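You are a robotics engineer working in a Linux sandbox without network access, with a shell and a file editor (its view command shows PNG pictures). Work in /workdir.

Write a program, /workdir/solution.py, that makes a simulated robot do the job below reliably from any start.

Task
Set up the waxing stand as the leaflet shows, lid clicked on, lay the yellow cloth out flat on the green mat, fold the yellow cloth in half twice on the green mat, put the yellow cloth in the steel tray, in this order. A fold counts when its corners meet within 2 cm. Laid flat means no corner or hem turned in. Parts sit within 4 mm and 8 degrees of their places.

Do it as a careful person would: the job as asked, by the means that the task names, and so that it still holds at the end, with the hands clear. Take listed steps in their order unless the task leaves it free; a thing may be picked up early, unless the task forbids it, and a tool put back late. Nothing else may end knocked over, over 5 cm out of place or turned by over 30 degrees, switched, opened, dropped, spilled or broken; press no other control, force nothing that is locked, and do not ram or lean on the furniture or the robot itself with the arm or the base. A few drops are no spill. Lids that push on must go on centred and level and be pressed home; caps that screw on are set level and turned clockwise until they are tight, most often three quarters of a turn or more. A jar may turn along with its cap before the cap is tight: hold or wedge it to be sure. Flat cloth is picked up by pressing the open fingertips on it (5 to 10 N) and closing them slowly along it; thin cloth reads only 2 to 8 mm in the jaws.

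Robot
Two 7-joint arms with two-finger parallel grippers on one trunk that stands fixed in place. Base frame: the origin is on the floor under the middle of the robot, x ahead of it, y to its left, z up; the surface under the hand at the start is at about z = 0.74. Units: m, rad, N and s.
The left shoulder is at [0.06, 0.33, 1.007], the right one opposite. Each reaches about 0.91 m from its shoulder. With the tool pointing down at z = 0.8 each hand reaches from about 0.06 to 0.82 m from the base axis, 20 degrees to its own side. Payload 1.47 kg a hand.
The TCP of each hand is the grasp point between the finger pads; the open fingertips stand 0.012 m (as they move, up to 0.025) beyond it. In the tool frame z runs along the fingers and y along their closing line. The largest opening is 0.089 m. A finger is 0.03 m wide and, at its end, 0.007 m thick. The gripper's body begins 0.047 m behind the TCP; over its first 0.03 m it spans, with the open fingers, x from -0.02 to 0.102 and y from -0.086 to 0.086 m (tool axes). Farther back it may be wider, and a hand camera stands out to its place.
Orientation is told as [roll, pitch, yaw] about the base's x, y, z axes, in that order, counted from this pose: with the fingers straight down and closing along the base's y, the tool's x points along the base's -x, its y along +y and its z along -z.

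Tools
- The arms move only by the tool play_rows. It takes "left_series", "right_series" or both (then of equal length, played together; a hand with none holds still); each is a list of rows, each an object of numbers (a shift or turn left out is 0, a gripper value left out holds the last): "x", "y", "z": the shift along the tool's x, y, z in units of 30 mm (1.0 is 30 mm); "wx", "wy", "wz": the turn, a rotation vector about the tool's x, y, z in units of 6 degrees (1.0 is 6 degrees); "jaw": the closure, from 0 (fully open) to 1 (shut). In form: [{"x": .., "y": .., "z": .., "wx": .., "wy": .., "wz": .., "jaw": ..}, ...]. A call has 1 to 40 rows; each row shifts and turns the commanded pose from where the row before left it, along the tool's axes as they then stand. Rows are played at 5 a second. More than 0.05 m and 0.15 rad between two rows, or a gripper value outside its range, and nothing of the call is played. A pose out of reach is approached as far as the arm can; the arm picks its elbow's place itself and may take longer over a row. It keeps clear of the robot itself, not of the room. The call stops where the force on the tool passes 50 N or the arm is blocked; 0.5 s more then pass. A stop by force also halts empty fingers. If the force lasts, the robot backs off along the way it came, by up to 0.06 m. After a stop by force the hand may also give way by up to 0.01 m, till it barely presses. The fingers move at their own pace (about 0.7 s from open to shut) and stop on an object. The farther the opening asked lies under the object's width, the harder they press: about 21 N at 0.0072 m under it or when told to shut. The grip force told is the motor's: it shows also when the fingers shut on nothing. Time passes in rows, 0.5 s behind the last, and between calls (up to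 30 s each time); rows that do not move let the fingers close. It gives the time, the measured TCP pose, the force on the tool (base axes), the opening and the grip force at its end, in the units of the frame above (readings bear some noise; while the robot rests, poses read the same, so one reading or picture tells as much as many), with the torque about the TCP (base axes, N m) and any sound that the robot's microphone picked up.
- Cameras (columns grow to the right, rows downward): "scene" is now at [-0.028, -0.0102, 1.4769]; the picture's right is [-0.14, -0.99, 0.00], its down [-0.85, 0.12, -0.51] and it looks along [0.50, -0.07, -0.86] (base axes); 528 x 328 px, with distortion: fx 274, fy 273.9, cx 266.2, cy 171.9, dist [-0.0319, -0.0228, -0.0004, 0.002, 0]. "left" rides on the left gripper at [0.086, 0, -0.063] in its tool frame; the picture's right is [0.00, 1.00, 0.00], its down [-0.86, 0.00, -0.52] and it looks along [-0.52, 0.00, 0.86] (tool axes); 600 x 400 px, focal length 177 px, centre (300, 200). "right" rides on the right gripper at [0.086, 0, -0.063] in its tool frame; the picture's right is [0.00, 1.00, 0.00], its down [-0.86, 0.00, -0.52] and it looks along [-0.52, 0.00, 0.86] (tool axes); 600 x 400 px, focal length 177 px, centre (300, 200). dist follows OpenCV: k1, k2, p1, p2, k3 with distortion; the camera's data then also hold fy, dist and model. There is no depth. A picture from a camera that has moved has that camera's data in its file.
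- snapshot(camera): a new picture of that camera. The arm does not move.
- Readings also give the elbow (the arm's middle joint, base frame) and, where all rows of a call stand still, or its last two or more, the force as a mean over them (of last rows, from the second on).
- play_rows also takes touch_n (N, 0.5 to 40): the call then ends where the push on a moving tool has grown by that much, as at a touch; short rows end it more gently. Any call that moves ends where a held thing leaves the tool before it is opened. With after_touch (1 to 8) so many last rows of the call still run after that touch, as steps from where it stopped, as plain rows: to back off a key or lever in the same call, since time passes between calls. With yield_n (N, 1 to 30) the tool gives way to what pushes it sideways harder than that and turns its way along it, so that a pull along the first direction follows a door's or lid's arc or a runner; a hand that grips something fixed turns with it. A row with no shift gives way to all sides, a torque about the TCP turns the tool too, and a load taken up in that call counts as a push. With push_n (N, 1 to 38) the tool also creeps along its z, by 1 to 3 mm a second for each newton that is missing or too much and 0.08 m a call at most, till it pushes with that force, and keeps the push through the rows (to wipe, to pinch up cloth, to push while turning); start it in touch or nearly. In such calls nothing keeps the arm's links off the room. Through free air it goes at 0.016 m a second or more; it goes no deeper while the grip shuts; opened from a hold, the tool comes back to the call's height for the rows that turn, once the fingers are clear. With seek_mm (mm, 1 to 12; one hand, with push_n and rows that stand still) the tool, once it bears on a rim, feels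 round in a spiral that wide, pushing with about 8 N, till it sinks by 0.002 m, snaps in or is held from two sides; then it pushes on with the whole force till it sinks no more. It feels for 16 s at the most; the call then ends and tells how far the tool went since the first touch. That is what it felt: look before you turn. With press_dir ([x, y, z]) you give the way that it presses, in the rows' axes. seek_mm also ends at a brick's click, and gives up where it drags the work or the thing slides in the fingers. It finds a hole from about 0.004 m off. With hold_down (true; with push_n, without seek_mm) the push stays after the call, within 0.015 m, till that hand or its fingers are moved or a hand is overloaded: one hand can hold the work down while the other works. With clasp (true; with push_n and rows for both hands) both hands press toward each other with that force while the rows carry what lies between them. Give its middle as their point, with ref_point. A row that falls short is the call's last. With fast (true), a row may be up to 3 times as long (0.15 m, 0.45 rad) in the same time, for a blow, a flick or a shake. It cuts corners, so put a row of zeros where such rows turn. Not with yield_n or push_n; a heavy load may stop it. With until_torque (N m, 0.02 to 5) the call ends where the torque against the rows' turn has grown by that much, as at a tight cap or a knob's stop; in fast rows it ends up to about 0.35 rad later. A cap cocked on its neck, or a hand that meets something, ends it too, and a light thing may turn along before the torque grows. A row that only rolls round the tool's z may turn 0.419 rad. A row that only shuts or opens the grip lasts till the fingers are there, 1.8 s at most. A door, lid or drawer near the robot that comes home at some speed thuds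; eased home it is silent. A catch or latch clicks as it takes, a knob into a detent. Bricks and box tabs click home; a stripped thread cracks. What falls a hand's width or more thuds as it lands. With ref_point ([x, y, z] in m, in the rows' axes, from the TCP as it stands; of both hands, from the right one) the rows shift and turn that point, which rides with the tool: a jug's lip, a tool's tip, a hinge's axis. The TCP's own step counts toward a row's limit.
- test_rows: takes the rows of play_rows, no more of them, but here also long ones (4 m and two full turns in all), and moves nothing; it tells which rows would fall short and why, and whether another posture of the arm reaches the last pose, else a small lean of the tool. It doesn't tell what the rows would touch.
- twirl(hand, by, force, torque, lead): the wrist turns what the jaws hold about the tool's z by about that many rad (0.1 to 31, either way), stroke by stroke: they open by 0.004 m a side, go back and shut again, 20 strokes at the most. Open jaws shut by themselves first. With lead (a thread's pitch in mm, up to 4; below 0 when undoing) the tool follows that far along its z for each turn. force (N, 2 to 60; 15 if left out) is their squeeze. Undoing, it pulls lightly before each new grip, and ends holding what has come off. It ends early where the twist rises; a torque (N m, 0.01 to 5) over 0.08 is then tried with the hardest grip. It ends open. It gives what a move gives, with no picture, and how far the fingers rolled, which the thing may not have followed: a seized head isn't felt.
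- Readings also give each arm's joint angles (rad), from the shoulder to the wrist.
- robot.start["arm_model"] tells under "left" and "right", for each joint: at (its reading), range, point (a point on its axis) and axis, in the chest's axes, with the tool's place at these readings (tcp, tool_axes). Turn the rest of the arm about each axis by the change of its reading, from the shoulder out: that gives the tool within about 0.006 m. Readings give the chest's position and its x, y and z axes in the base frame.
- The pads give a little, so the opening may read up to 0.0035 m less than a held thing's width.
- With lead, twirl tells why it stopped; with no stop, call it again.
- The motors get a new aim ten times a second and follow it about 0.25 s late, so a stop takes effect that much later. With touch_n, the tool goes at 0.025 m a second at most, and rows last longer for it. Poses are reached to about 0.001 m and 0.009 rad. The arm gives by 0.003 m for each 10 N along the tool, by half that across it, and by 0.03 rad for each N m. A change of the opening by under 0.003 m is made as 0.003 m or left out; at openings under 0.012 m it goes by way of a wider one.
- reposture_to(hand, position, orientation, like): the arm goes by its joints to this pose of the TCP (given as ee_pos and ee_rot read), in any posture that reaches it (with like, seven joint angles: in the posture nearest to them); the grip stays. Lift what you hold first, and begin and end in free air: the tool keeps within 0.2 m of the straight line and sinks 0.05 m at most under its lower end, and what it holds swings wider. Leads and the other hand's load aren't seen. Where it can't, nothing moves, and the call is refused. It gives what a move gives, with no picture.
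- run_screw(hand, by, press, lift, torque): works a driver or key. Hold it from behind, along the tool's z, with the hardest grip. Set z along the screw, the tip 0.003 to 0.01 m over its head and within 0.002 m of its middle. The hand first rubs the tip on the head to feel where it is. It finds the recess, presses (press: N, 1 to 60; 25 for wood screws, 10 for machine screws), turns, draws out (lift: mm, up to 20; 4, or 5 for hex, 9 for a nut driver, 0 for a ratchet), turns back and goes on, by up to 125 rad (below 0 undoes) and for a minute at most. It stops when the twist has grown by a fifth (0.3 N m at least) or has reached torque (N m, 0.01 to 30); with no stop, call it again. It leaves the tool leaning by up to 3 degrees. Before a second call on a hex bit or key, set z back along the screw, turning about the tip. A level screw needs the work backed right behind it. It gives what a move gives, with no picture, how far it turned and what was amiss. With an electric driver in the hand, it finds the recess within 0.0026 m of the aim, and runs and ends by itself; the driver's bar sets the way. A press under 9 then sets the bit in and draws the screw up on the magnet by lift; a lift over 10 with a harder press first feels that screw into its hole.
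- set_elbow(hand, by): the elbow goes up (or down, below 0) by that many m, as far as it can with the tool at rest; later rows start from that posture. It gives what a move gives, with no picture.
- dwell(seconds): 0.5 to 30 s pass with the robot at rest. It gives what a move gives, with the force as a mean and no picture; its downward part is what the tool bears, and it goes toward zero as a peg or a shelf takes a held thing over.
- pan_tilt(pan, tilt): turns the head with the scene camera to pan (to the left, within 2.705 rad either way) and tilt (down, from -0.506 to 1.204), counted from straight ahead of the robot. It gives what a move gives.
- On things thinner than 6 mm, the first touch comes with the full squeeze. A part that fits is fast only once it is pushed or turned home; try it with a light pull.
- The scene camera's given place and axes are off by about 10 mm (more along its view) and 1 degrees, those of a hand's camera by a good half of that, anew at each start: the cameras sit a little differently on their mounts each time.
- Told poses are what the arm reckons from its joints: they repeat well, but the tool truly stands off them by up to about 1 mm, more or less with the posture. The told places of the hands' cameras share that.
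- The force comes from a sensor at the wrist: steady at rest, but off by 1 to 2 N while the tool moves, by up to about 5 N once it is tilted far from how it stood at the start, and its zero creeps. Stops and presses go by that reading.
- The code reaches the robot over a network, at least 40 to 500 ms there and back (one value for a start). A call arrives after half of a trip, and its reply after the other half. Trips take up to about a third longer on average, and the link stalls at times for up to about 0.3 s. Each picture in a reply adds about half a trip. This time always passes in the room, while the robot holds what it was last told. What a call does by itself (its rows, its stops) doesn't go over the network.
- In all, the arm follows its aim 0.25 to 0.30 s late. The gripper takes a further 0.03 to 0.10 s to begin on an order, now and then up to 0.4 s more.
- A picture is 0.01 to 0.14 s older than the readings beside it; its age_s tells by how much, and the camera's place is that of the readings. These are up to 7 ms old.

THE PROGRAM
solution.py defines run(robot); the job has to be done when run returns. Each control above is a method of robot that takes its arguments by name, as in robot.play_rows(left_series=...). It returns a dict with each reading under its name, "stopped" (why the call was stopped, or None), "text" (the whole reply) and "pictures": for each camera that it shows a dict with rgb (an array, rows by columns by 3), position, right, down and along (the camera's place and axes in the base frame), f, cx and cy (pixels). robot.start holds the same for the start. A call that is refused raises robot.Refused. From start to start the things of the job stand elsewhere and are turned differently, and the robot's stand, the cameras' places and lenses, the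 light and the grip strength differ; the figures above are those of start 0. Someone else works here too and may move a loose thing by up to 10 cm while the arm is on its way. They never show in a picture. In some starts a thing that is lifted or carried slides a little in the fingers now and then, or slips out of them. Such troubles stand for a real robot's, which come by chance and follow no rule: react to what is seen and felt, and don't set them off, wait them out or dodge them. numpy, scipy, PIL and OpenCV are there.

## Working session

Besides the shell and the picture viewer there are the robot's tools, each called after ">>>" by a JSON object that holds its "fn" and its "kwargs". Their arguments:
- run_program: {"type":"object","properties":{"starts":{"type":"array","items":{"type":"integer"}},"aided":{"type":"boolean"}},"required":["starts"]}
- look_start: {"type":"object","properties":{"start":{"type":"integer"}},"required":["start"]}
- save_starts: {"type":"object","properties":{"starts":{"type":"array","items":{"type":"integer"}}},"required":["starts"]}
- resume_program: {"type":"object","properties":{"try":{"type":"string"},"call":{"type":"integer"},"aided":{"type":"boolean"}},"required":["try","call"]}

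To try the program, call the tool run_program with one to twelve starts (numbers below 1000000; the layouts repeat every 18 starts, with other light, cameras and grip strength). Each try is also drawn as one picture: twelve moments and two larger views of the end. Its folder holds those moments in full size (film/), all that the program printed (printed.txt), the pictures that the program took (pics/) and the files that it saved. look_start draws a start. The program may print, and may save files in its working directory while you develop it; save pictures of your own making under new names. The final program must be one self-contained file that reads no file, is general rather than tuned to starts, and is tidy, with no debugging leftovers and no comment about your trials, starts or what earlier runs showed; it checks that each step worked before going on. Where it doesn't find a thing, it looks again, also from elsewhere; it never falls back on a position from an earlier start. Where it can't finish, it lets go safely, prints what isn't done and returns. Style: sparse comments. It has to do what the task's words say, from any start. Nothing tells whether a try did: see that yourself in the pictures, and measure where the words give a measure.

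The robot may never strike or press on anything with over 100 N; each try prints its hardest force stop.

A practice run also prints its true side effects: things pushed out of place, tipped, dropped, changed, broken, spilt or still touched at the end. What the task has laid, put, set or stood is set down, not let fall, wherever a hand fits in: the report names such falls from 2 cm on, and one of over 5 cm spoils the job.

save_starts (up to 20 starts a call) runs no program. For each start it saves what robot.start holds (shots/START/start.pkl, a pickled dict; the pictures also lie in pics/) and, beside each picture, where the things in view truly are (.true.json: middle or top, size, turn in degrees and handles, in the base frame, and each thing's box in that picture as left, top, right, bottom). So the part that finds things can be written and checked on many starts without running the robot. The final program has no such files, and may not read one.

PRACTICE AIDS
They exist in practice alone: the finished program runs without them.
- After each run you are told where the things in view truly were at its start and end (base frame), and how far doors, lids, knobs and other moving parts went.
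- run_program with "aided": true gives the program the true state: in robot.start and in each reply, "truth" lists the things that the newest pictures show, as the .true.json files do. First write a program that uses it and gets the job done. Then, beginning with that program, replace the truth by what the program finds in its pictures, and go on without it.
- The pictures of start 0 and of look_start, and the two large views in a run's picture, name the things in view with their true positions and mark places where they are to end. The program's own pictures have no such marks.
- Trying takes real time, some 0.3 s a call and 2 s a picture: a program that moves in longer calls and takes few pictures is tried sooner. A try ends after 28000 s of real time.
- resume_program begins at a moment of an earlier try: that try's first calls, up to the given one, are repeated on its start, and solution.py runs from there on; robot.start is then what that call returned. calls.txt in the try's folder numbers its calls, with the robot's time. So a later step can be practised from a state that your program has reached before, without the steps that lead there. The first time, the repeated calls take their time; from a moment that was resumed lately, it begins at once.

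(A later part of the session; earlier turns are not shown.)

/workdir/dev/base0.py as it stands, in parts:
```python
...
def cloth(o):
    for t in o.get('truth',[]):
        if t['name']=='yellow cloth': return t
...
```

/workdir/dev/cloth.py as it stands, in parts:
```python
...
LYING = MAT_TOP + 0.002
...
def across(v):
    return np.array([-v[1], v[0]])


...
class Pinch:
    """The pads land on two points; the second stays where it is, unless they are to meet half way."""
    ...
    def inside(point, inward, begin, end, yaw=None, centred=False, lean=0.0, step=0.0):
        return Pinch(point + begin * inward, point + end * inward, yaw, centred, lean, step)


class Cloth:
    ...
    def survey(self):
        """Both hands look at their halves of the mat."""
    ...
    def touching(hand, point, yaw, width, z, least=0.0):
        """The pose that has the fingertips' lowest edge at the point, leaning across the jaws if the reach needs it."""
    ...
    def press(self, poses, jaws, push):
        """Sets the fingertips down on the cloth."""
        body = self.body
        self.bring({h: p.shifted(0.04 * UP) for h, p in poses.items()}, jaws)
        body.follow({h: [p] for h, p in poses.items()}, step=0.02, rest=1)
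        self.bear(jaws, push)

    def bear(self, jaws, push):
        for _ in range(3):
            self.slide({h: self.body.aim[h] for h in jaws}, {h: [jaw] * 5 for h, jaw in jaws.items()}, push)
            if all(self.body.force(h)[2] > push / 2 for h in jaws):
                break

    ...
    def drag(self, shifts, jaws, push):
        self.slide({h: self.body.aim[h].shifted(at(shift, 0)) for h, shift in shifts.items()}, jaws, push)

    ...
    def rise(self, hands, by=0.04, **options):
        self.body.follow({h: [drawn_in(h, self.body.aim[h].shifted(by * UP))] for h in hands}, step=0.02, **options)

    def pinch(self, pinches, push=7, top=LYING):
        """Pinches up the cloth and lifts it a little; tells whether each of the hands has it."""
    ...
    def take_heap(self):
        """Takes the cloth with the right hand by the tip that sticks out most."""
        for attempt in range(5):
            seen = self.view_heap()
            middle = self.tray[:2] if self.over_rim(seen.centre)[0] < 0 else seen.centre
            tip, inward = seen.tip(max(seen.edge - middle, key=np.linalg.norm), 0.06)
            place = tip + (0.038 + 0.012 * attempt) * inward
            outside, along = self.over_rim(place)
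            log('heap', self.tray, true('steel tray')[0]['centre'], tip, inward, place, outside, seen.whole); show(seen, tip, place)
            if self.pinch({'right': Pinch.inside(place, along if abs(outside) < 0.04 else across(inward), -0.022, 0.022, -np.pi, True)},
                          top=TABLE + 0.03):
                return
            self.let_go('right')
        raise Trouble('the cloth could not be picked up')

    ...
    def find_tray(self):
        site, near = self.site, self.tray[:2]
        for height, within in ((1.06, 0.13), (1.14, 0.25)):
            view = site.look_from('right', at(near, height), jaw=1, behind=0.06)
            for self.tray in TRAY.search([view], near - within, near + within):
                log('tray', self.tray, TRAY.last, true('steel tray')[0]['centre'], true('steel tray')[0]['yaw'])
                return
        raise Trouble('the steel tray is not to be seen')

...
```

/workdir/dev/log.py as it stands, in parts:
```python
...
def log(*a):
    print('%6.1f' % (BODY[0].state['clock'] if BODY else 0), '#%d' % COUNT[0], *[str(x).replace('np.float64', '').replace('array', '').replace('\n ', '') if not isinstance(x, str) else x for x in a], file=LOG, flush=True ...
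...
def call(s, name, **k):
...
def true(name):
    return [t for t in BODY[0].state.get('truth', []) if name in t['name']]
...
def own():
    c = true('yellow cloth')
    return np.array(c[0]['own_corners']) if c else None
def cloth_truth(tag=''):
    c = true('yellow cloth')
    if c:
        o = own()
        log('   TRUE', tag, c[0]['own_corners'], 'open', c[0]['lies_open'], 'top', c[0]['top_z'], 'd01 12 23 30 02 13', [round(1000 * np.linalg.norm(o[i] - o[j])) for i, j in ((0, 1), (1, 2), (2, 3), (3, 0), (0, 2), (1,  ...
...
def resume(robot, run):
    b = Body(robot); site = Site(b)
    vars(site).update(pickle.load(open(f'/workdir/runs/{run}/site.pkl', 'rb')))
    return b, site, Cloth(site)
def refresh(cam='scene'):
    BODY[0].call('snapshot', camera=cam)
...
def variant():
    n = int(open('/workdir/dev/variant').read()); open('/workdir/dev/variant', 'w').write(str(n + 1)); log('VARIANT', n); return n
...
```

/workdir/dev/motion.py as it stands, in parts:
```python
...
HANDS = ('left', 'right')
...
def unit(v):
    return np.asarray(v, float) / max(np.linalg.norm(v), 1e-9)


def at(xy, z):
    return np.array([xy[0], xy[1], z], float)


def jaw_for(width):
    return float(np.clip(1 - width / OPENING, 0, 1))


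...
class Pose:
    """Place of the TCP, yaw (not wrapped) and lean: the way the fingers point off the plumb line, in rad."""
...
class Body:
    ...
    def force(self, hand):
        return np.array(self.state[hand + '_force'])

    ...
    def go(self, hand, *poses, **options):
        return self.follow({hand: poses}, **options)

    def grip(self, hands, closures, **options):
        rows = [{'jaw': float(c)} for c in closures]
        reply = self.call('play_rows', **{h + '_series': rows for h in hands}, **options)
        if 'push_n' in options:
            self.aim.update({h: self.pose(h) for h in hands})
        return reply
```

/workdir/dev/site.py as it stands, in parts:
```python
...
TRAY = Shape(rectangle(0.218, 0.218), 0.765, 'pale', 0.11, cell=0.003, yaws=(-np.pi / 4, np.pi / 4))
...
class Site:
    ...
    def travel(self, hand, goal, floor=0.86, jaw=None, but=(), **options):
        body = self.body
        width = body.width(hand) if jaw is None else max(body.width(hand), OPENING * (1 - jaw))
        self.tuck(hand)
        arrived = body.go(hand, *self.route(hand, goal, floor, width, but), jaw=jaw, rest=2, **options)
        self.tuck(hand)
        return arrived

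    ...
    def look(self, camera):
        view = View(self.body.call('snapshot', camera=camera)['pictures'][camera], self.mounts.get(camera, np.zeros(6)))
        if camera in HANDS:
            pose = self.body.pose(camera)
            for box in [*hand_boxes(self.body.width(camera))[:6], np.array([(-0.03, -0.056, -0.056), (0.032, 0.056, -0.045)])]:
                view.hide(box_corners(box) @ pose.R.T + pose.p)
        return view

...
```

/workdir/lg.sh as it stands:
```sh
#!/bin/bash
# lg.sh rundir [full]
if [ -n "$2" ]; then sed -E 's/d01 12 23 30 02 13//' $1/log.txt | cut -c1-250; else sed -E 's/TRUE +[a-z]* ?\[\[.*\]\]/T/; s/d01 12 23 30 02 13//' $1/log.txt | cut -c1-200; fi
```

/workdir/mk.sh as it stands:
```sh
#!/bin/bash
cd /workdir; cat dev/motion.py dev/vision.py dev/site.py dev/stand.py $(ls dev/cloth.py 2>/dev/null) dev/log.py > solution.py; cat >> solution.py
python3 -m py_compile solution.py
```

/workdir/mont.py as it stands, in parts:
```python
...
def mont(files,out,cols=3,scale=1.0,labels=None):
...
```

View /workdir/v/a.png

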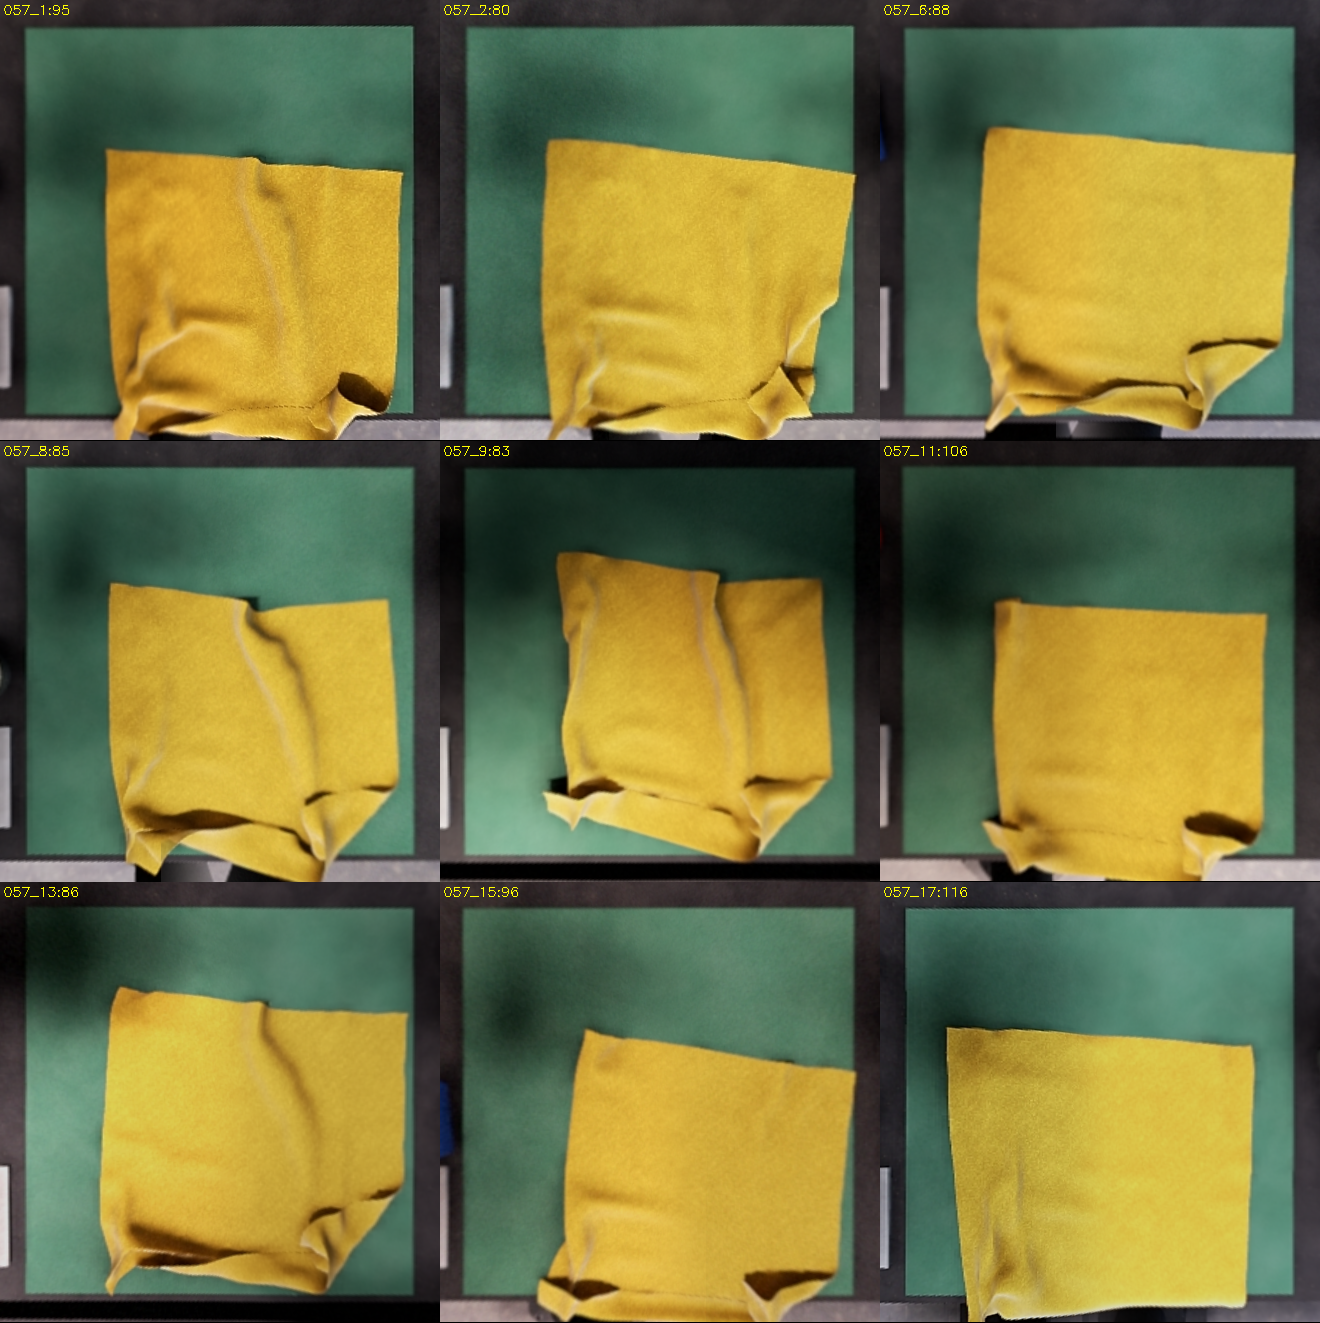

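```bash
cd /workdir && grep -n "TRUE" runs/057_start6/log.txt | cut -c1-200 | sed -n '1,60p'; cat mont.py; cat sv.sh
```

```text
8:  84.4 #37    TRUE  [[0.485, -0.398, 0.745], [0.423, -0.509, 0.775], [0.498, -0.459, 0.773], [0.616, -0.384, 0.741]] open 0.27 top 0.798 d01 12 23 30 02 13 [131, 90, 143, 132, 68, 232]
10:  97.0 #43    TRUE  [[0.393, -0.203, 0.763], [0.517, -0.098, 0.744], [0.472, -0.17, 0.744], [0.487, -0.378, 0.795]] open 0.37 top 0.831 d01 12 23 30 02 13 [164, 85, 215, 201, 88, 286]
16: 115.3 #50    TRUE  [[0.394, -0.204, 0.762], [0.514, -0.096, 0.744], [0.472, -0.17, 0.744], [0.487, -0.378, 0.795]] open 0.37 top 0.831 d01 12 23 30 02 13 [162, 85, 215, 200, 87, 288]
21: 130.8 #59    TRUE  [[0.395, -0.204, 0.761], [0.512, -0.112, 0.778], [0.472, -0.17, 0.744], [0.487, -0.378, 0.795]] open 0.35 top 0.831 d01 12 23 30 02 13 [150, 78, 215, 200, 86, 268]
23: 137.4 #62    TRUE  [[0.17, -0.082, 0.906], [0.281, 0.105, 1.058], [0.267, -0.058, 0.837], [0.282, -0.194, 1.004]] open 0.19 top 1.058 d01 12 23 30 02 13 [265, 275, 216, 186, 121, 304]
25: 142.7 #65    TRUE  [[0.386, -0.072, 0.772], [0.585, 0.095, 0.787], [0.368, -0.068, 0.744], [0.571, -0.201, 0.744]] open 0.38 top 0.787 d01 12 23 30 02 13 [260, 275, 243, 227, 34, 299]
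32: 161.8 #75    TRUE  [[0.377, -0.074, 0.76], [0.593, 0.113, 0.748], [0.371, -0.07, 0.744], [0.571, -0.201, 0.744]] open 0.39 top 0.772 d01 12 23 30 02 13 [286, 288, 239, 232, 18, 315]
34: 168.5 #79    TRUE  [[0.604, 0.039, 1.073], [0.687, 0.087, 0.825], [0.651, -0.178, 0.8], [0.65, -0.168, 1.03]] open 0.11 top 1.088 d01 12 23 30 02 13 [266, 269, 230, 216, 352, 329]
36: 175.0 #83    TRUE  [[0.233, 0.036, 0.769], [0.529, 0.055, 0.744], [0.5, -0.249, 0.749], [0.294, -0.162, 0.744]] open 0.77 top 0.778 d01 12 23 30 02 13 [298, 305, 224, 209, 391, 320]
38: 182.3 #88    TRUE  [[0.227, 0.053, 0.744], [0.529, 0.055, 0.744], [0.5, -0.249, 0.748], [0.294, -0.164, 0.746]] open 0.8 top 0.774 d01 12 23 30 02 13 [302, 305, 223, 227, 407, 321]
43: 198.9 #96    TRUE  [[0.227, 0.053, 0.744], [0.501, 0.03, 0.744], [0.481, -0.229, 0.746], [0.295, -0.164, 0.745]] open 0.76 top 0.774 d01 12 23 30 02 13 [275, 260, 197, 227, 380, 283]
45: 204.2 #99    TRUE  [[0.246, 0.104, 0.82], [0.267, 0.063, 1.059], [0.272, -0.2, 1.064], [0.205, -0.188, 0.813]] open 0.19 top 1.086 d01 12 23 30 02 13 [243, 263, 260, 295, 391, 357]
47: 209.6 #102    TRUE  [[0.285, 0.104, 0.75], [0.554, 0.063, 0.76], [0.561, -0.201, 0.767], [0.277, -0.2, 0.764]] open 0.91 top 0.786 d01 12 23 30 02 13 [272, 264, 284, 304, 412, 382]
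48: 214.2 #105    TRUE down [[0.285, 0.103, 0.746], [0.561, 0.068, 0.744], [0.562, -0.201, 0.744], [0.287, -0.202, 0.764]] open 0.91 top 0.764 d01 12 23 30 02 13 [278, 269, 276, 306, 411, 385]
49: 216.9 #106    TRUE opened [[0.285, 0.103, 0.746], [0.584, 0.092, 0.744], [0.58, -0.218, 0.743], [0.287, -0.202, 0.764]] open 0.95 top 0.764 d01 12 23 30 02 13 [299, 310, 294, 306, 436, 418]
51: 223.2 #111    TRUE  [[0.29, 0.102, 0.745], [0.606, 0.093, 0.745], [0.598, -0.22, 0.746], [0.293, -0.202, 0.764]] open 0.99 top 0.764 d01 12 23 30 02 13 [316, 313, 306, 305, 446, 431]
59: 240.7 #119    TRUE  [[0.306, 0.104, 0.745], [0.594, 0.092, 0.744], [0.582, -0.222, 0.746], [0.308, -0.202, 0.764]] open 0.91 top 0.767 d01 12 23 30 02 13 [288, 314, 275, 307, 427, 411]
60: 245.6 #121    TRUE hang [[0.35, 0.093, 0.768], [0.354, 0.091, 0.768], [0.359, -0.222, 0.767], [0.323, -0.207, 0.779]] open 0.08 top 0.924 d01 12 23 30 02 13 [4, 313, 41, 301, 315, 300]
62: 256.3 #128    TRUE  [[0.403, 0.094, 0.75], [0.403, 0.094, 0.744], [0.401, -0.222, 0.744], [0.412, -0.211, 0.765]] open 0.5 top 0.765 d01 12 23 30 02 13 [6, 316, 26, 306, 316, 306]
73: 288.1 #140    TRUE  [[0.392, 0.074, 0.75], [0.392, 0.077, 0.744], [0.386, -0.2, 0.744], [0.399, -0.184, 0.765]] open 0.47 top 0.775 d01 12 23 30 02 13 [7, 277, 29, 259, 274, 262]
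77: 309.9 #148    TRUE  [[0.411, 0.074, 0.751], [0.403, 0.078, 0.744], [0.397, -0.201, 0.744], [0.414, -0.181, 0.765]] open 0.43 top 0.783 d01 12 23 30 02 13 [11, 279, 34, 255, 275, 260]
78: 315.8 #152    TRUE hang [[0.419, 0.08, 0.782], [0.416, 0.058, 0.768], [0.414, 0.04, 0.762], [0.439, 0.019, 0.788]] open 0.1 top 0.938 d01 12 23 30 02 13 [26, 19, 42, 64, 45, 49]
79: 321.2 #155    TRUE down [[0.423, 0.004, 0.75], [0.416, 0.004, 0.744], [0.409, 0.0, 0.745], [0.448, -0.028, 0.743]] open 0.23 top 0.775 d01 12 23 30 02 13 [9, 8, 48, 41, 15, 45]
81: 334.6 #161    TRUE  [[0.423, 0.003, 0.75], [0.416, 0.004, 0.745], [0.409, 0.0, 0.745], [0.448, -0.028, 0.743]] open 0.25 top 0.767 d01 12 23 30 02 13 [9, 8, 48, 40, 15, 45]
87: 354.0 #169    TRUE  [[0.422, 0.004, 0.751], [0.417, 0.006, 0.745], [0.409, 0.001, 0.746], [0.448, -0.028, 0.743]] open 0.23 top 0.778 d01 12 23 30 02 13 [8, 9, 49, 42, 14, 46]
88: 357.3 #172    TRUE hang [[0.392, -0.07, 0.801], [0.408, -0.072, 0.771], [0.405, -0.092, 0.769], [0.44, -0.095, 0.793]] open 0.08 top 0.933 d01 12 23 30 02 13 [34, 20, 43, 55, 41, 45]
89: 366.4 #178    TRUE down [[0.413, -0.346, 0.752], [0.424, -0.33, 0.746], [0.419, -0.329, 0.746], [0.42, -0.355, 0.744]] open 0.24 top 0.775 d01 12 23 30 02 13 [20, 5, 26, 14, 19, 25]
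import cv2,numpy as np,sys
def mont(files,out,cols=3,scale=1.0,labels=None):
    ims=[]
    for i,f in enumerate(files):
        im=cv2.imread(f) if isinstance(f,str) else f
        if scale!=1: im=cv2.resize(im,None,fx=scale,fy=scale,interpolation=cv2.INTER_CUBIC if scale>1 else cv2.INTER_AREA)
        im=im.copy()
        l=labels[i] if labels else (f[-28:] if isinstance(f,str) else str(i))
        cv2.putText(im,l,(3,14),0,0.45,(0,255,255),1)
        ims.append(im)
    h=max(i.shape[0] for i in ims);w=max(i.shape[1] for i in ims)
    rows=(len(ims)+cols-1)//cols
    M=np.zeros((rows*h,cols*w,3),np.uint8)
    for k,im in enumerate(ims):
        M[k//cols*h:k//cols*h+im.shape[0],k%cols*w:k%cols*w+im.shape[1]]=im
    cv2.imwrite(out,M)
if __name__=='__main__':
    mont(sys.argv[4:],sys.argv[1],int(sys.argv[2]),float(sys.argv[3]))
#!/bin/bash
# sv.sh run n : the last n surveys of a run
cd /workdir; rm -f v/a.png; d=$(ls -d runs/$1* | head -1); n=${2:-1}; f=""
for i in $(seq $n -1 1); do f="$f $(ls $d/pics/*left.png | tail -$i | head -1) $(ls $d/pics/*right.png | tail -$i | head -1) $(ls $d/sil*.png | tail -$i | head -1)"; done; python3 mont.py v/a.png 3 ${SC:-0.8} $f
```

```bash
cd /workdir && python3 - <<'E'
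import re
s=open('dev/cloth.py').read()
s=s.replace("self.tray, true('steel tray')[0]['centre'], tip,","self.tray, tip,")
s=s.replace(", TRAY.last, true('steel tray')[0]['centre'], true('steel tray')[0]['yaw'])",", TRAY.last, [(t['centre'], t['yaw']) for t in true('steel tray')])")
open('dev/cloth.py','w').write(s)
E
cat > dev/run_x.py <<'E'
@guarded
def run(robot):
    b,site,c=resume(robot,'057_start6')
    h='right'
    refresh('right'); p=own()[3][:2]; cloth_truth()
    def peek():
        site.travel(h,Pose(at(p+[0.0,-0.0],0.80),-4.0),floor=0.82,jaw=1); site.look(h); cloth_truth()
        site.travel(h,Pose(at(p+[0.0,-0.0],0.80),-2.4),floor=0.80,jaw=1); site.look(h)
    peek()
    q=p+[0.004,0.004]
    c.press({h:c.touching(h,q,-2.4,0,LYING+0.004)},{h:1},8); site.look(h); cloth_truth('pressed')
    b.call('dwell',seconds=3)
    c.rise([h]); peek()
    q=p+[0.02,0.02]
    c.press({h:c.touching(h,q,-2.4,0,LYING+0.004)},{h:1},8); site.look(h); cloth_truth('pressed')
    c.rise([h]); peek()
E
./mk.sh < dev/run_x.py
```

```text
(no output)
```

>>> {"fn": "resume_program", "kwargs": {"try": "057_start6", "call": 111, "aided": true}}

```text
start 6: the program ran to its end; ended at 271 s after 26 calls; force stops 4, the hardest at 50 N; side effects: none; picture: runs/064_start6/film.png
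truly, at the start (base frame, m): wax pot middle [0.514, 0.243, 0.769], turned 152.0 degrees; felt dauber middle [0.409, 0.48, 0.777], turned 164.0 degrees; billet rest middle [0.532, 0.176, 0.767], turned -77.0 degrees; billet rest middle [0.621, 0.212, 0.767], turned -132.0 degrees; sample billet middle [0.519, 0.385, 0.752], turned 12.0 degrees; pot lid middle [0.414, 0.307, 0.748], turned -92.0 degrees; yellow cloth middle [0.5, -0.439, 0.763], its own corners [[0.485, -0.398, 0.745], [0.424, -0.509, 0.774], [0.496, -0.462, 0.774], [0.626, -0.377, 0.741]], 28% lying open; green mat top [0.435, -0.055, 0.743], turned -90.0 degrees; wax tray top [0.471, -0.431, 0.744], turned -104.0 degrees; steel tray middle [0.471, -0.431, 0.752], turned -104.0 degrees; leaflet middle [0.794, 0.258, 0.873], turned -89.0 degrees
truly, at the end (base frame, m): wax pot middle [0.514, 0.243, 0.769], turned 152.0 degrees; felt dauber middle [0.409, 0.48, 0.777], turned 164.0 degrees; billet rest middle [0.532, 0.176, 0.767], turned -77.0 degrees; billet rest middle [0.621, 0.212, 0.767], turned -132.0 degrees; sample billet middle [0.519, 0.385, 0.752], turned 12.0 degrees; pot lid middle [0.414, 0.307, 0.748], turned -92.0 degrees; yellow cloth middle [0.444, -0.059, 0.744], its own corners [[0.29, 0.102, 0.745], [0.606, 0.093, 0.745], [0.598, -0.22, 0.746], [0.295, -0.198, 0.752]], 99% lying open; green mat top [0.435, -0.055, 0.743], turned -90.0 degrees; steel tray middle [0.471, -0.431, 0.752], turned -104.0 degrees; leaflet middle [0.794, 0.258, 0.873], turned -89.0 degrees
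```

```bash
cd /workdir && ./lg.sh runs/064_start6 1; ls runs/064_start6/pics/*.png | tail -9; python3 - <<'E'
import glob,cv2
from mont import mont
fs=sorted(glob.glob('runs/064_start6/pics/*right.png'))[-8:]
mont([cv2.imread(f)[120:380,150:450] for f in fs],'v/a.png',4,1.2)
E
```

```text
 223.6 #1    TRUE  [[0.29, 0.102, 0.745], [0.606, 0.093, 0.745], [0.598, -0.22, 0.746], [0.293, -0.202, 0.764]] open 0.99 top 0.764  [316, 313, 306, 305, 446, 431]
 229.6 #3    TRUE  [[0.29, 0.102, 0.745], [0.606, 0.093, 0.745], [0.598, -0.22, 0.746], [0.293, -0.202, 0.764]] open 0.99 top 0.764  [316, 313, 306, 305, 446, 431]
 239.0 #8    >> play_rows ['stopped in row 5 (right hand): the force on the tool passed its limit at 50 N (the readings are from after the stop); the commanded pose is now the measured one']
 239.0 #9    TRUE pressed [[0.29, 0.102, 0.745], [0.606, 0.093, 0.745], [0.598, -0.22, 0.746], [0.294, -0.2, 0.744]] open 0.99 top 0.753  [316, 313, 305, 302, 446, 428]
 248.0 #13    TRUE  [[0.29, 0.102, 0.745], [0.606, 0.093, 0.745], [0.598, -0.22, 0.746], [0.295, -0.198, 0.752]] open 0.99 top 0.753  [316, 313, 304, 300, 446, 426]
 257.4 #18    >> play_rows ['stopped in row 5 (right hand): the force on the tool passed its limit at 50 N (the readings are from after the stop); the commanded pose is now the measured one']
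 258.7 #19    >> play_rows ['stopped in row 4 (right hand): the force on the tool passed its limit at 50 N (the readings are from after the stop); the commanded pose is now the measured one']
 260.9 #21    TRUE pressed [[0.29, 0.102, 0.745], [0.606, 0.093, 0.745], [0.598, -0.22, 0.746], [0.295, -0.198, 0.751]] open 0.99 top 0.752  [316, 313, 304, 300, 446, 426]
 266.2 #24    TRUE  [[0.29, 0.102, 0.745], [0.606, 0.093, 0.745], [0.598, -0.22, 0.746], [0.295, -0.198, 0.752]] open 0.99 top 0.753  [316, 313, 304, 300, 446, 426]
runs/064_start6/pics/142_right.png
runs/064_start6/pics/144_right.png
runs/064_start6/pics/146_right.png
runs/064_start6/pics/151_right.png
runs/064_start6/pics/155_right.png
runs/064_start6/pics/158_right.png
runs/064_start6/pics/164_right.png
runs/064_start6/pics/168_right.png
runs/064_start6/pics/170_right.png
```

View /workdir/v/a.png

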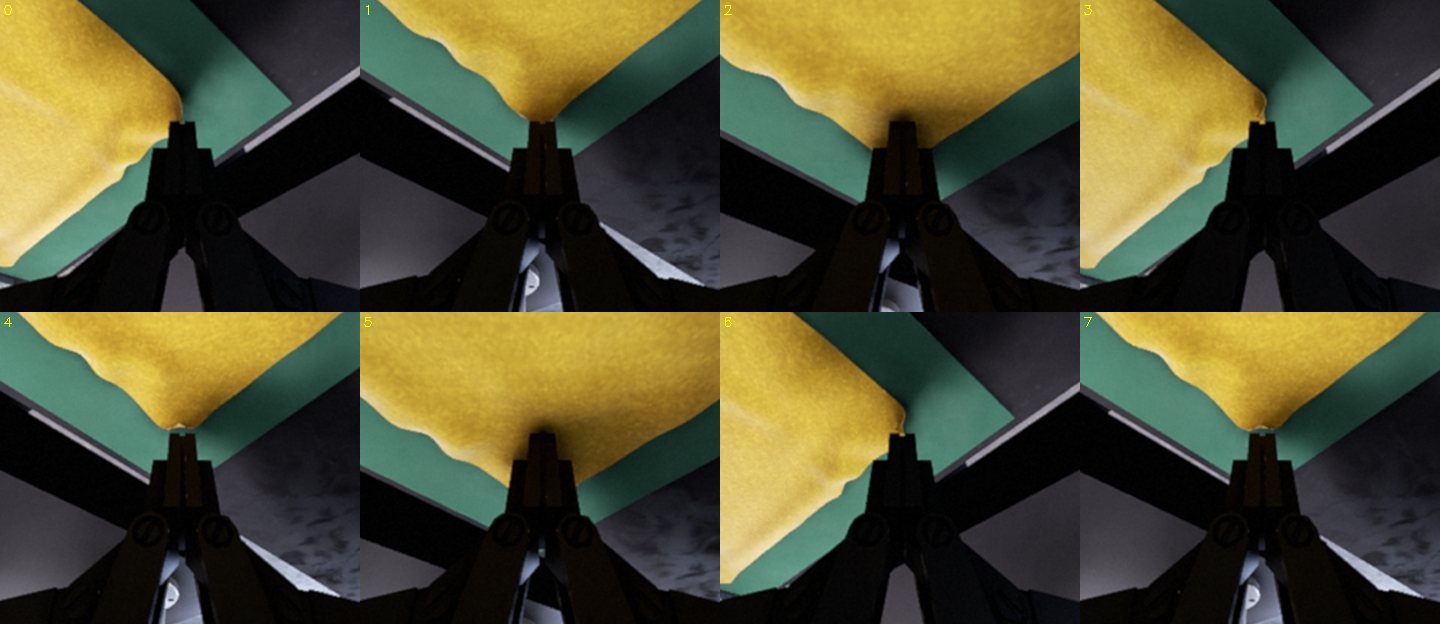

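```bash
cd /workdir && python3 - <<'E'
import glob,cv2
from mont import mont
fs=['runs/064_start6/pics/%d_right.png'%i for i in (144,146,155,158)]
mont([cv2.imread(f)[140:290,190:340] for f in fs],'v/a.png',4,2.6)
E
sed -n '112,140p' runs/064_start6/calls.txt | cut -c1-200; tail -5 runs/064_start6/printed.txt; ls runs/064_start6
```

```text
112 223.9 s snapshot
113 229.6 s play_rows
114 229.7 s snapshot
115 233.8 s play_rows
116 234.0 s snapshot
117 236.0 s play_rows
118 237.3 s play_rows
119 239.0 s play_rows
120 239.2 s snapshot
121 243.0 s dwell
122 244.1 s play_rows
123 248.0 s play_rows
124 248.2 s snapshot
125 252.2 s play_rows
126 252.4 s snapshot
127 254.5 s play_rows
128 255.8 s play_rows
129 257.4 s play_rows
130 258.7 s play_rows
131 260.9 s play_rows
132 261.0 s snapshot
133 262.3 s play_rows
134 266.2 s play_rows
135 266.4 s snapshot
136 270.4 s play_rows
137 270.6 s snapshot
calls.txt
film
film.png
log.txt
pics
printed.txt
solution.py
```

View /workdir/v/a.png

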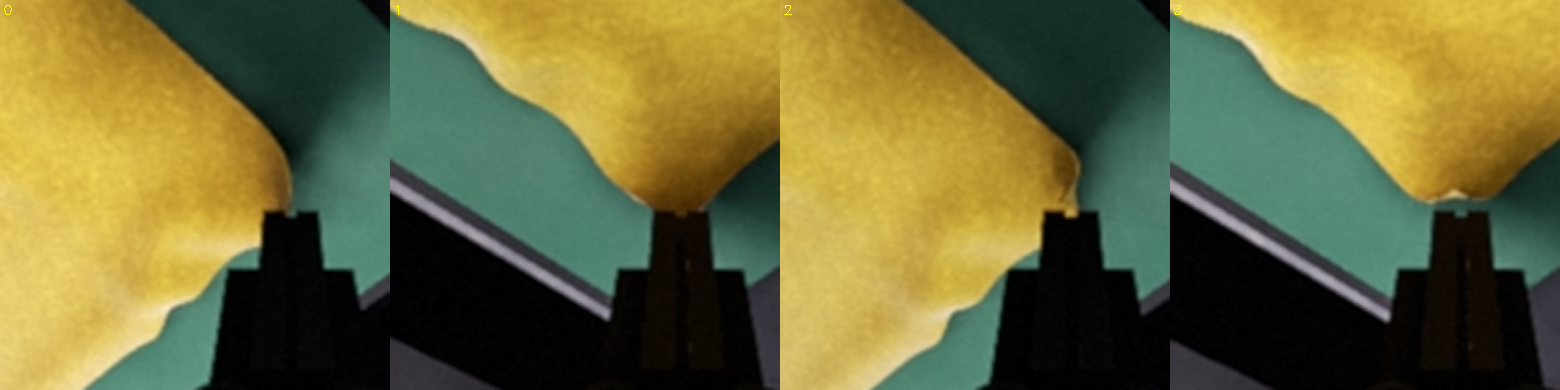

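```bash
cd /workdir && cat > dev/run_x.py <<'E'
@guarded
def run(robot):
    b,site,c=resume(robot,'057_start6')
    seen=c.survey()
    m=own().mean(0)[:2]
    h='right'
    for w,f in ((0,4),(0,8),(0.012,8)):
        c.press({h:c.touching(h,m+[0,-0.05],-2.4,w,LYING+0.004)},{h:jaw_for(w)},f); log('pressed',w,f,b.force(h),b.aim[h].p); c.rise([h])
    P={}
    for h,way in (('left',[-1,1]),('right',[1,-1])):
        tip,inw=seen.tip(way)
        P[h]=Pinch.inside(tip+0.042*inw,across(inw),-0.022,0.022,None,True)
    ok=c.pinch(P); log(ok)
    site.look('left'); site.look('right')
    for _ in range(3): b.call('dwell',seconds=30)
    c.bear({h:1 for h in HANDS},4)
    c.drag({h:np.zeros(2) for h in HANDS},{h:np.linspace(jaw_for(0.012),jaw_for(0.044),8) for h in HANDS},4)
    c.rise(HANDS); site.look('left'); site.look('right')
    c.survey()
E
./mk.sh < dev/run_x.py
```

```text
(no output)
```

>>> {"fn": "resume_program", "kwargs": {"try": "057_start6", "call": 111, "aided": true}}

```text
start 6: the program ran to its end; ended at 366 s after 34 calls; force stops 0; side effects: none; picture: runs/065_start6/film.png
truly, at the start (base frame, m): wax pot middle [0.514, 0.243, 0.769], turned 152.0 degrees; felt dauber middle [0.409, 0.48, 0.777], turned 164.0 degrees; billet rest middle [0.532, 0.176, 0.767], turned -77.0 degrees; billet rest middle [0.621, 0.212, 0.767], turned -132.0 degrees; sample billet middle [0.519, 0.385, 0.752], turned 12.0 degrees; pot lid middle [0.414, 0.307, 0.748], turned -92.0 degrees; yellow cloth middle [0.5, -0.439, 0.763], its own corners [[0.485, -0.398, 0.745], [0.424, -0.509, 0.774], [0.496, -0.462, 0.774], [0.626, -0.377, 0.741]], 28% lying open; green mat top [0.435, -0.055, 0.743], turned -90.0 degrees; wax tray top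 [0.471, -0.431, 0.744], turned -104.0 degrees; steel tray middle [0.471, -0.431, 0.752], turned -104.0 degrees; leaflet middle [0.794, 0.258, 0.873], turned -89.0 degrees
truly, at the end (base frame, m): wax pot middle [0.514, 0.243, 0.769], turned 152.0 degrees; felt dauber middle [0.409, 0.48, 0.777], turned 164.0 degrees; billet rest middle [0.532, 0.176, 0.767], turned -77.0 degrees; billet rest middle [0.621, 0.212, 0.767], turned -132.0 degrees; sample billet middle [0.519, 0.385, 0.752], turned 12.0 degrees; pot lid middle [0.414, 0.307, 0.748], turned -92.0 degrees; yellow cloth middle [0.444, -0.06, 0.746], its own corners [[0.291, 0.102, 0.749], [0.594, 0.082, 0.744], [0.599, -0.221, 0.744], [0.306, -0.198, 0.764]], 91% lying open; green mat top [0.435, -0.055, 0.743], turned -90.0 degrees; wax tray top [0.471, -0.431, 0.744], turned -104.0 degrees; steel tray middle [0.471, -0.431, 0.752], turned -104.0 degrees; leaflet middle [0.794, 0.258, 0.873], turned -89.0 degrees
```

```bash
cd /workdir && ./lg.sh runs/065_start6 1; python3 - <<'E'
import glob,cv2
from mont import mont
fs=sorted(glob.glob('runs/065_start6/pics/*t.png'))[-6:]
mont([cv2.imread(f)[60:380,100:500] for f in fs],'v/a.png',3,1.1)
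E
```

```text
 225.5 #3 survey 0.997 True
 225.5 #3    TRUE  [[0.29, 0.102, 0.745], [0.606, 0.093, 0.745], [0.598, -0.22, 0.746], [0.293, -0.202, 0.764]] open 0.99 top 0.764  [316, 313, 306, 305, 446, 431]
 232.7 #6 pressed 0 4 [-1.7 -1.5  5. ] [ 0.4476 -0.1059  0.7684]
 239.3 #10 pressed 0 8 [-2.5 -1.8  7.7] [ 0.446  -0.1068  0.7683]
 245.8 #14 pressed 0.012 8 [-2.8 -1.9  7.2] [ 0.4464 -0.1065  0.769 ]
 254.4 #18   imbalance [0.6 0.2] [(5.7), (6.1)]
 255.9 #19   imbalance [-0.23  0.02] [(7.7), (7.6)]
 260.5 #20 pinched [(([0.3229, 0.0713, 0.7692]), ([-0., -0.]), 0.002), (([ 0.5707, -0.1887,  0.7688]), ([ 0., -0.]), 0.002)]
 261.8 #21 lifted [0.002, 0.002]
 261.8 #21    TRUE  [[0.288, 0.099, 0.759], [0.594, 0.082, 0.744], [0.6, -0.215, 0.767], [0.306, -0.198, 0.764]] open 0.87 top 0.767  [307, 298, 295, 298, 443, 402]
 261.8 #21 True
 365.3 #34 survey 0.919 True
 365.3 #34    TRUE  [[0.291, 0.102, 0.749], [0.594, 0.082, 0.744], [0.599, -0.221, 0.744], [0.306, -0.198, 0.764]] open 0.91 top 0.764  [304, 303, 295, 301, 446, 402]
```

View /workdir/v/a.png

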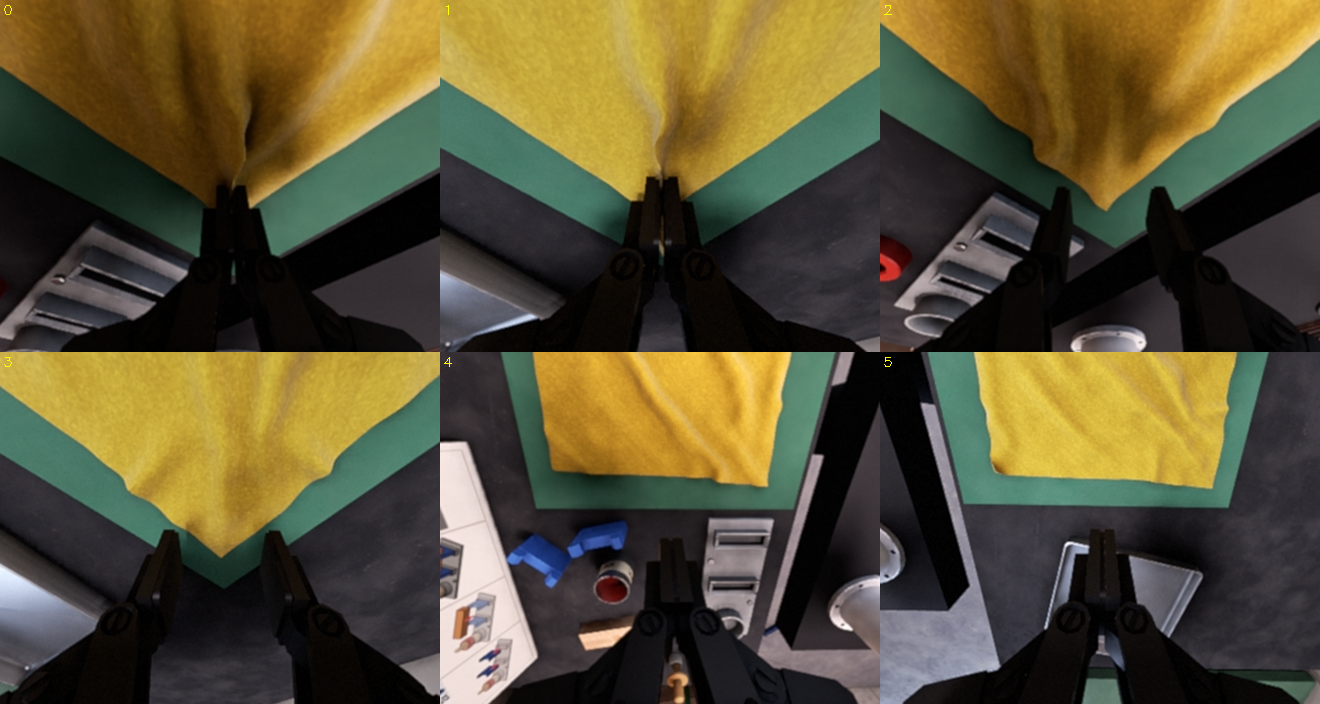

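```bash
cd /workdir && cat > dev/run_x.py <<'E'
@guarded
def run(robot):
    v=variant()
    b,site,c=resume(robot,'057_start6')
    refresh('right'); o=own()[:,:2]; p=o[3]; out=unit(o[3]-o[1])
    h='right'
    def peek():
        site.travel(h,Pose(at(p+0.02*out,0.80),-4.0),floor=0.82,jaw=1); site.look(h); cloth_truth()
    if v==0:
        q=p-0.05*out
        site.travel(h,Pose(at(q,0.80),-3.93),floor=0.82,jaw=1)
        b.go(h,Pose(at(q,0.772),-3.93),step=0.01); b.go(h,Pose(at(p+0.04*out,0.772),-3.93),step=0.008); c.rise([h]); peek()
    q=o[1]+0.06*out
    c.press({'left':c.touching('left',q,2.4,0.02,LYING+0.004)},{'left':jaw_for(0.02)},8)
    b.grip(['left'],[jaw_for(0.02)]*2,push_n=9,hold_down=True)
    yaw=-3.93 if v==0 else -2.36
    w=0.0 if v==0 else 0.008
    c.press({h:c.touching(h,p-0.05*out,yaw,w,LYING+0.004)},{h:jaw_for(w)},3); log(b.force(h),b.force('left'))
    for k in range(3):
        c.drag({h:0.028*out},{h:[jaw_for(w)]*5},3); site.look(h); cloth_truth(); log(b.force(h),b.force('left'),b.aim[h].p)
    c.rise([h]); peek()
    c.rise(['left']); c.survey()
E
./mk.sh < dev/run_x.py; echo 0 > dev/variant
```

```text
(no output)
```

>>> {"fn": "resume_program", "kwargs": {"try": "057_start6", "call": 111, "aided": true}}

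```text
start 6: the program ran to its end; ended at 272 s after 29 calls; force stops 0; side effects: none; picture: runs/066_start6/film.png
truly, at the start (base frame, m): wax pot middle [0.514, 0.243, 0.769], turned 152.0 degrees; felt dauber middle [0.409, 0.48, 0.777], turned 164.0 degrees; billet rest middle [0.532, 0.176, 0.767], turned -77.0 degrees; billet rest middle [0.621, 0.212, 0.767], turned -132.0 degrees; sample billet middle [0.519, 0.385, 0.752], turned 12.0 degrees; pot lid middle [0.414, 0.307, 0.748], turned -92.0 degrees; yellow cloth middle [0.5, -0.439, 0.763], its own corners [[0.485, -0.398, 0.745], [0.424, -0.509, 0.774], [0.496, -0.462, 0.774], [0.626, -0.377, 0.741]], 28% lying open; green mat top [0.435, -0.055, 0.743], turned -90.0 degrees; wax tray top [0.471, -0.431, 0.744], turned -104.0 degrees; steel tray middle [0.471, -0.431, 0.752], turned -104.0 degrees; leaflet middle [0.794, 0.258, 0.873], turned -89.0 degrees
truly, at the end (base frame, m): wax pot middle [0.514, 0.243, 0.769], turned 152.0 degrees; felt dauber middle [0.409, 0.48, 0.777], turned 164.0 degrees; billet rest middle [0.532, 0.176, 0.767], turned -77.0 degrees; billet rest middle [0.621, 0.212, 0.767], turned -132.0 degrees; sample billet middle [0.519, 0.385, 0.752], turned 12.0 degrees; pot lid middle [0.414, 0.307, 0.748], turned -92.0 degrees; yellow cloth middle [0.441, -0.061, 0.744], its own corners [[0.29, 0.094, 0.745], [0.605, 0.093, 0.745], [0.588, -0.22, 0.746], [0.281, -0.212, 0.756]], 97% lying open; green mat top [0.435, -0.055, 0.743], turned -90.0 degrees; wax tray top [0.471, -0.431, 0.744], turned -104.0 degrees; steel tray middle [0.471, -0.431, 0.752], turned -104.0 degrees; leaflet middle [0.794, 0.258, 0.873], turned -89.0 degrees
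```

>>> {"fn": "resume_program", "kwargs": {"try": "057_start6", "call": 111, "aided": true}}

```text
start 6: the program ran to its end; ended at 259 s after 21 calls; force stops 0; side effects: none; picture: runs/067_start6/film.png
truly, at the start (base frame, m): wax pot middle [0.514, 0.243, 0.769], turned 152.0 degrees; felt dauber middle [0.409, 0.48, 0.777], turned 164.0 degrees; billet rest middle [0.532, 0.176, 0.767], turned -77.0 degrees; billet rest middle [0.621, 0.212, 0.767], turned -132.0 degrees; sample billet middle [0.519, 0.385, 0.752], turned 12.0 degrees; pot lid middle [0.414, 0.307, 0.748], turned -92.0 degrees; yellow cloth middle [0.5, -0.439, 0.763], its own corners [[0.485, -0.398, 0.745], [0.424, -0.509, 0.774], [0.496, -0.462, 0.774], [0.626, -0.377, 0.741]], 28% lying open; green mat top [0.435, -0.055, 0.743], turned -90.0 degrees; wax tray top [0.471, -0.431, 0.744], turned -104.0 degrees; steel tray middle [0.471, -0.431, 0.752], turned -104.0 degrees; leaflet middle [0.794, 0.258, 0.873], turned -89.0 degrees
truly, at the end (base frame, m): wax pot middle [0.514, 0.243, 0.769], turned 152.0 degrees; felt dauber middle [0.409, 0.48, 0.777], turned 164.0 degrees; billet rest middle [0.532, 0.176, 0.767], turned -77.0 degrees; billet rest middle [0.621, 0.212, 0.767], turned -132.0 degrees; sample billet middle [0.519, 0.385, 0.752], turned 12.0 degrees; pot lid middle [0.414, 0.307, 0.748], turned -92.0 degrees; yellow cloth middle [0.433, -0.059, 0.749], its own corners [[0.297, 0.037, 0.748], [0.595, 0.084, 0.744], [0.534, -0.215, 0.746], [0.274, -0.13, 0.754]], 67% lying open; green mat top [0.435, -0.055, 0.743], turned -90.0 degrees; wax tray top [0.471, -0.431, 0.744], turned -104.0 degrees; steel tray middle [0.471, -0.431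, 0.752], turned -104.0 degrees; leaflet middle [0.794, 0.258, 0.873], turned -89.0 degrees
```

```bash
cd /workdir && ./lg.sh runs/066_start6 1;./lg.sh runs/067_start6 1; python3 - <<'E'
import glob,cv2
from mont import mont
fs=sorted(glob.glob('runs/066_start6/pics/*right.png'))[-6:-1]+sorted(glob.glob('runs/067_start6/pics/*right.png'))[-5:]
mont([cv2.imread(f)[110:310,200:400] for f in fs],'v/a.png',5,1.5)
E
```

```text
   0.0 #0 VARIANT 0
 236.7 #7    TRUE  [[0.29, 0.102, 0.745], [0.606, 0.093, 0.745], [0.597, -0.22, 0.746], [0.287, -0.207, 0.759]] open 0.99 top 0.759  [316, 313, 311, 309, 445, 438]
 250.3 #14 [-1.7 -0.9  5.6] [-2.8  2.   7.9]
 252.4 #16    TRUE  [[0.29, 0.097, 0.745], [0.606, 0.094, 0.745], [0.591, -0.221, 0.746], [0.279, -0.213, 0.759]] open 0.99 top 0.759  [316, 315, 312, 311, 438, 449]
 252.4 #16 [1.8 1.6 2.8] [-3.4  2.3  8.2] [ 0.3104 -0.1856  0.7683]
 254.9 #18    TRUE  [[0.289, 0.094, 0.745], [0.606, 0.094, 0.745], [0.588, -0.221, 0.746], [0.278, -0.215, 0.759]] open 0.98 top 0.759  [317, 316, 310, 310, 434, 451]
 254.9 #18 [1.8 1.3 2.8] [-3.4  2.3  8.4] [ 0.2897 -0.2053  0.7687]
 257.3 #20    TRUE  [[0.289, 0.094, 0.745], [0.606, 0.094, 0.745], [0.588, -0.221, 0.746], [0.271, -0.223, 0.743]] open 0.98 top 0.75  [317, 316, 317, 318, 434, 461]
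 257.3 #20 [2.1 0.7 3.2] [-3.5  2.4  8.4] [ 0.269  -0.2257  0.7684]
 260.8 #23    TRUE  [[0.29, 0.094, 0.745], [0.606, 0.094, 0.745], [0.588, -0.22, 0.746], [0.281, -0.212, 0.756]] open 0.97 top 0.756  [316, 315, 307, 306, 433, 447]
 271.6 #29 survey 0.971 True
 271.6 #29    TRUE  [[0.29, 0.094, 0.745], [0.605, 0.093, 0.745], [0.588, -0.22, 0.746], [0.281, -0.212, 0.756]] open 0.97 top 0.756  [315, 313, 307, 306, 433, 445]
   0.0 #0 VARIANT 1
 238.4 #8 [-2.8 -4.2 13.1] [-2.1  1.9  9.1]
 240.5 #10    TRUE  [[0.29, 0.096, 0.745], [0.606, 0.094, 0.746], [0.588, -0.221, 0.746], [0.279, -0.212, 0.76]] open 0.99 top 0.76  [316, 316, 309, 309, 435, 448]
 240.5 #10 [0.6 2.5 5.9] [-2.   2.   8.6] [ 0.3099 -0.1854  0.7689]
 242.9 #12    TRUE  [[0.292, 0.072, 0.745], [0.601, 0.089, 0.761], [0.565, -0.218, 0.746], [0.265, -0.223, 0.766]] open 0.88 top 0.766  [310, 309, 301, 297, 398, 459]
 242.9 #12 [1.5 1.6 9.5] [-2.   2.2  9.2] [ 0.2906 -0.2044  0.7692]
 245.3 #14    TRUE  [[0.296, 0.049, 0.745], [0.595, 0.081, 0.77], [0.544, -0.214, 0.746], [0.247, -0.24, 0.763]] open 0.79 top 0.77  [302, 300, 299, 294, 361, 473]
 245.3 #14 [7.3 6.5 2. ] [-2.9 -0.9  8.7] [ 0.2736 -0.2216  0.7694]
 251.1 #17    TRUE  [[0.297, 0.037, 0.748], [0.594, 0.079, 0.769], [0.534, -0.215, 0.746], [0.274, -0.13, 0.754]] open 0.67 top 0.781  [301, 301, 274, 169, 346, 382]
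 257.9 #21 survey 0.684 True
 257.9 #21    TRUE  [[0.297, 0.037, 0.748], [0.595, 0.084, 0.744], [0.534, -0.215, 0.746], [0.274, -0.13, 0.754]] open 0.67 top 0.781  [302, 305, 274, 169, 346, 386]
```

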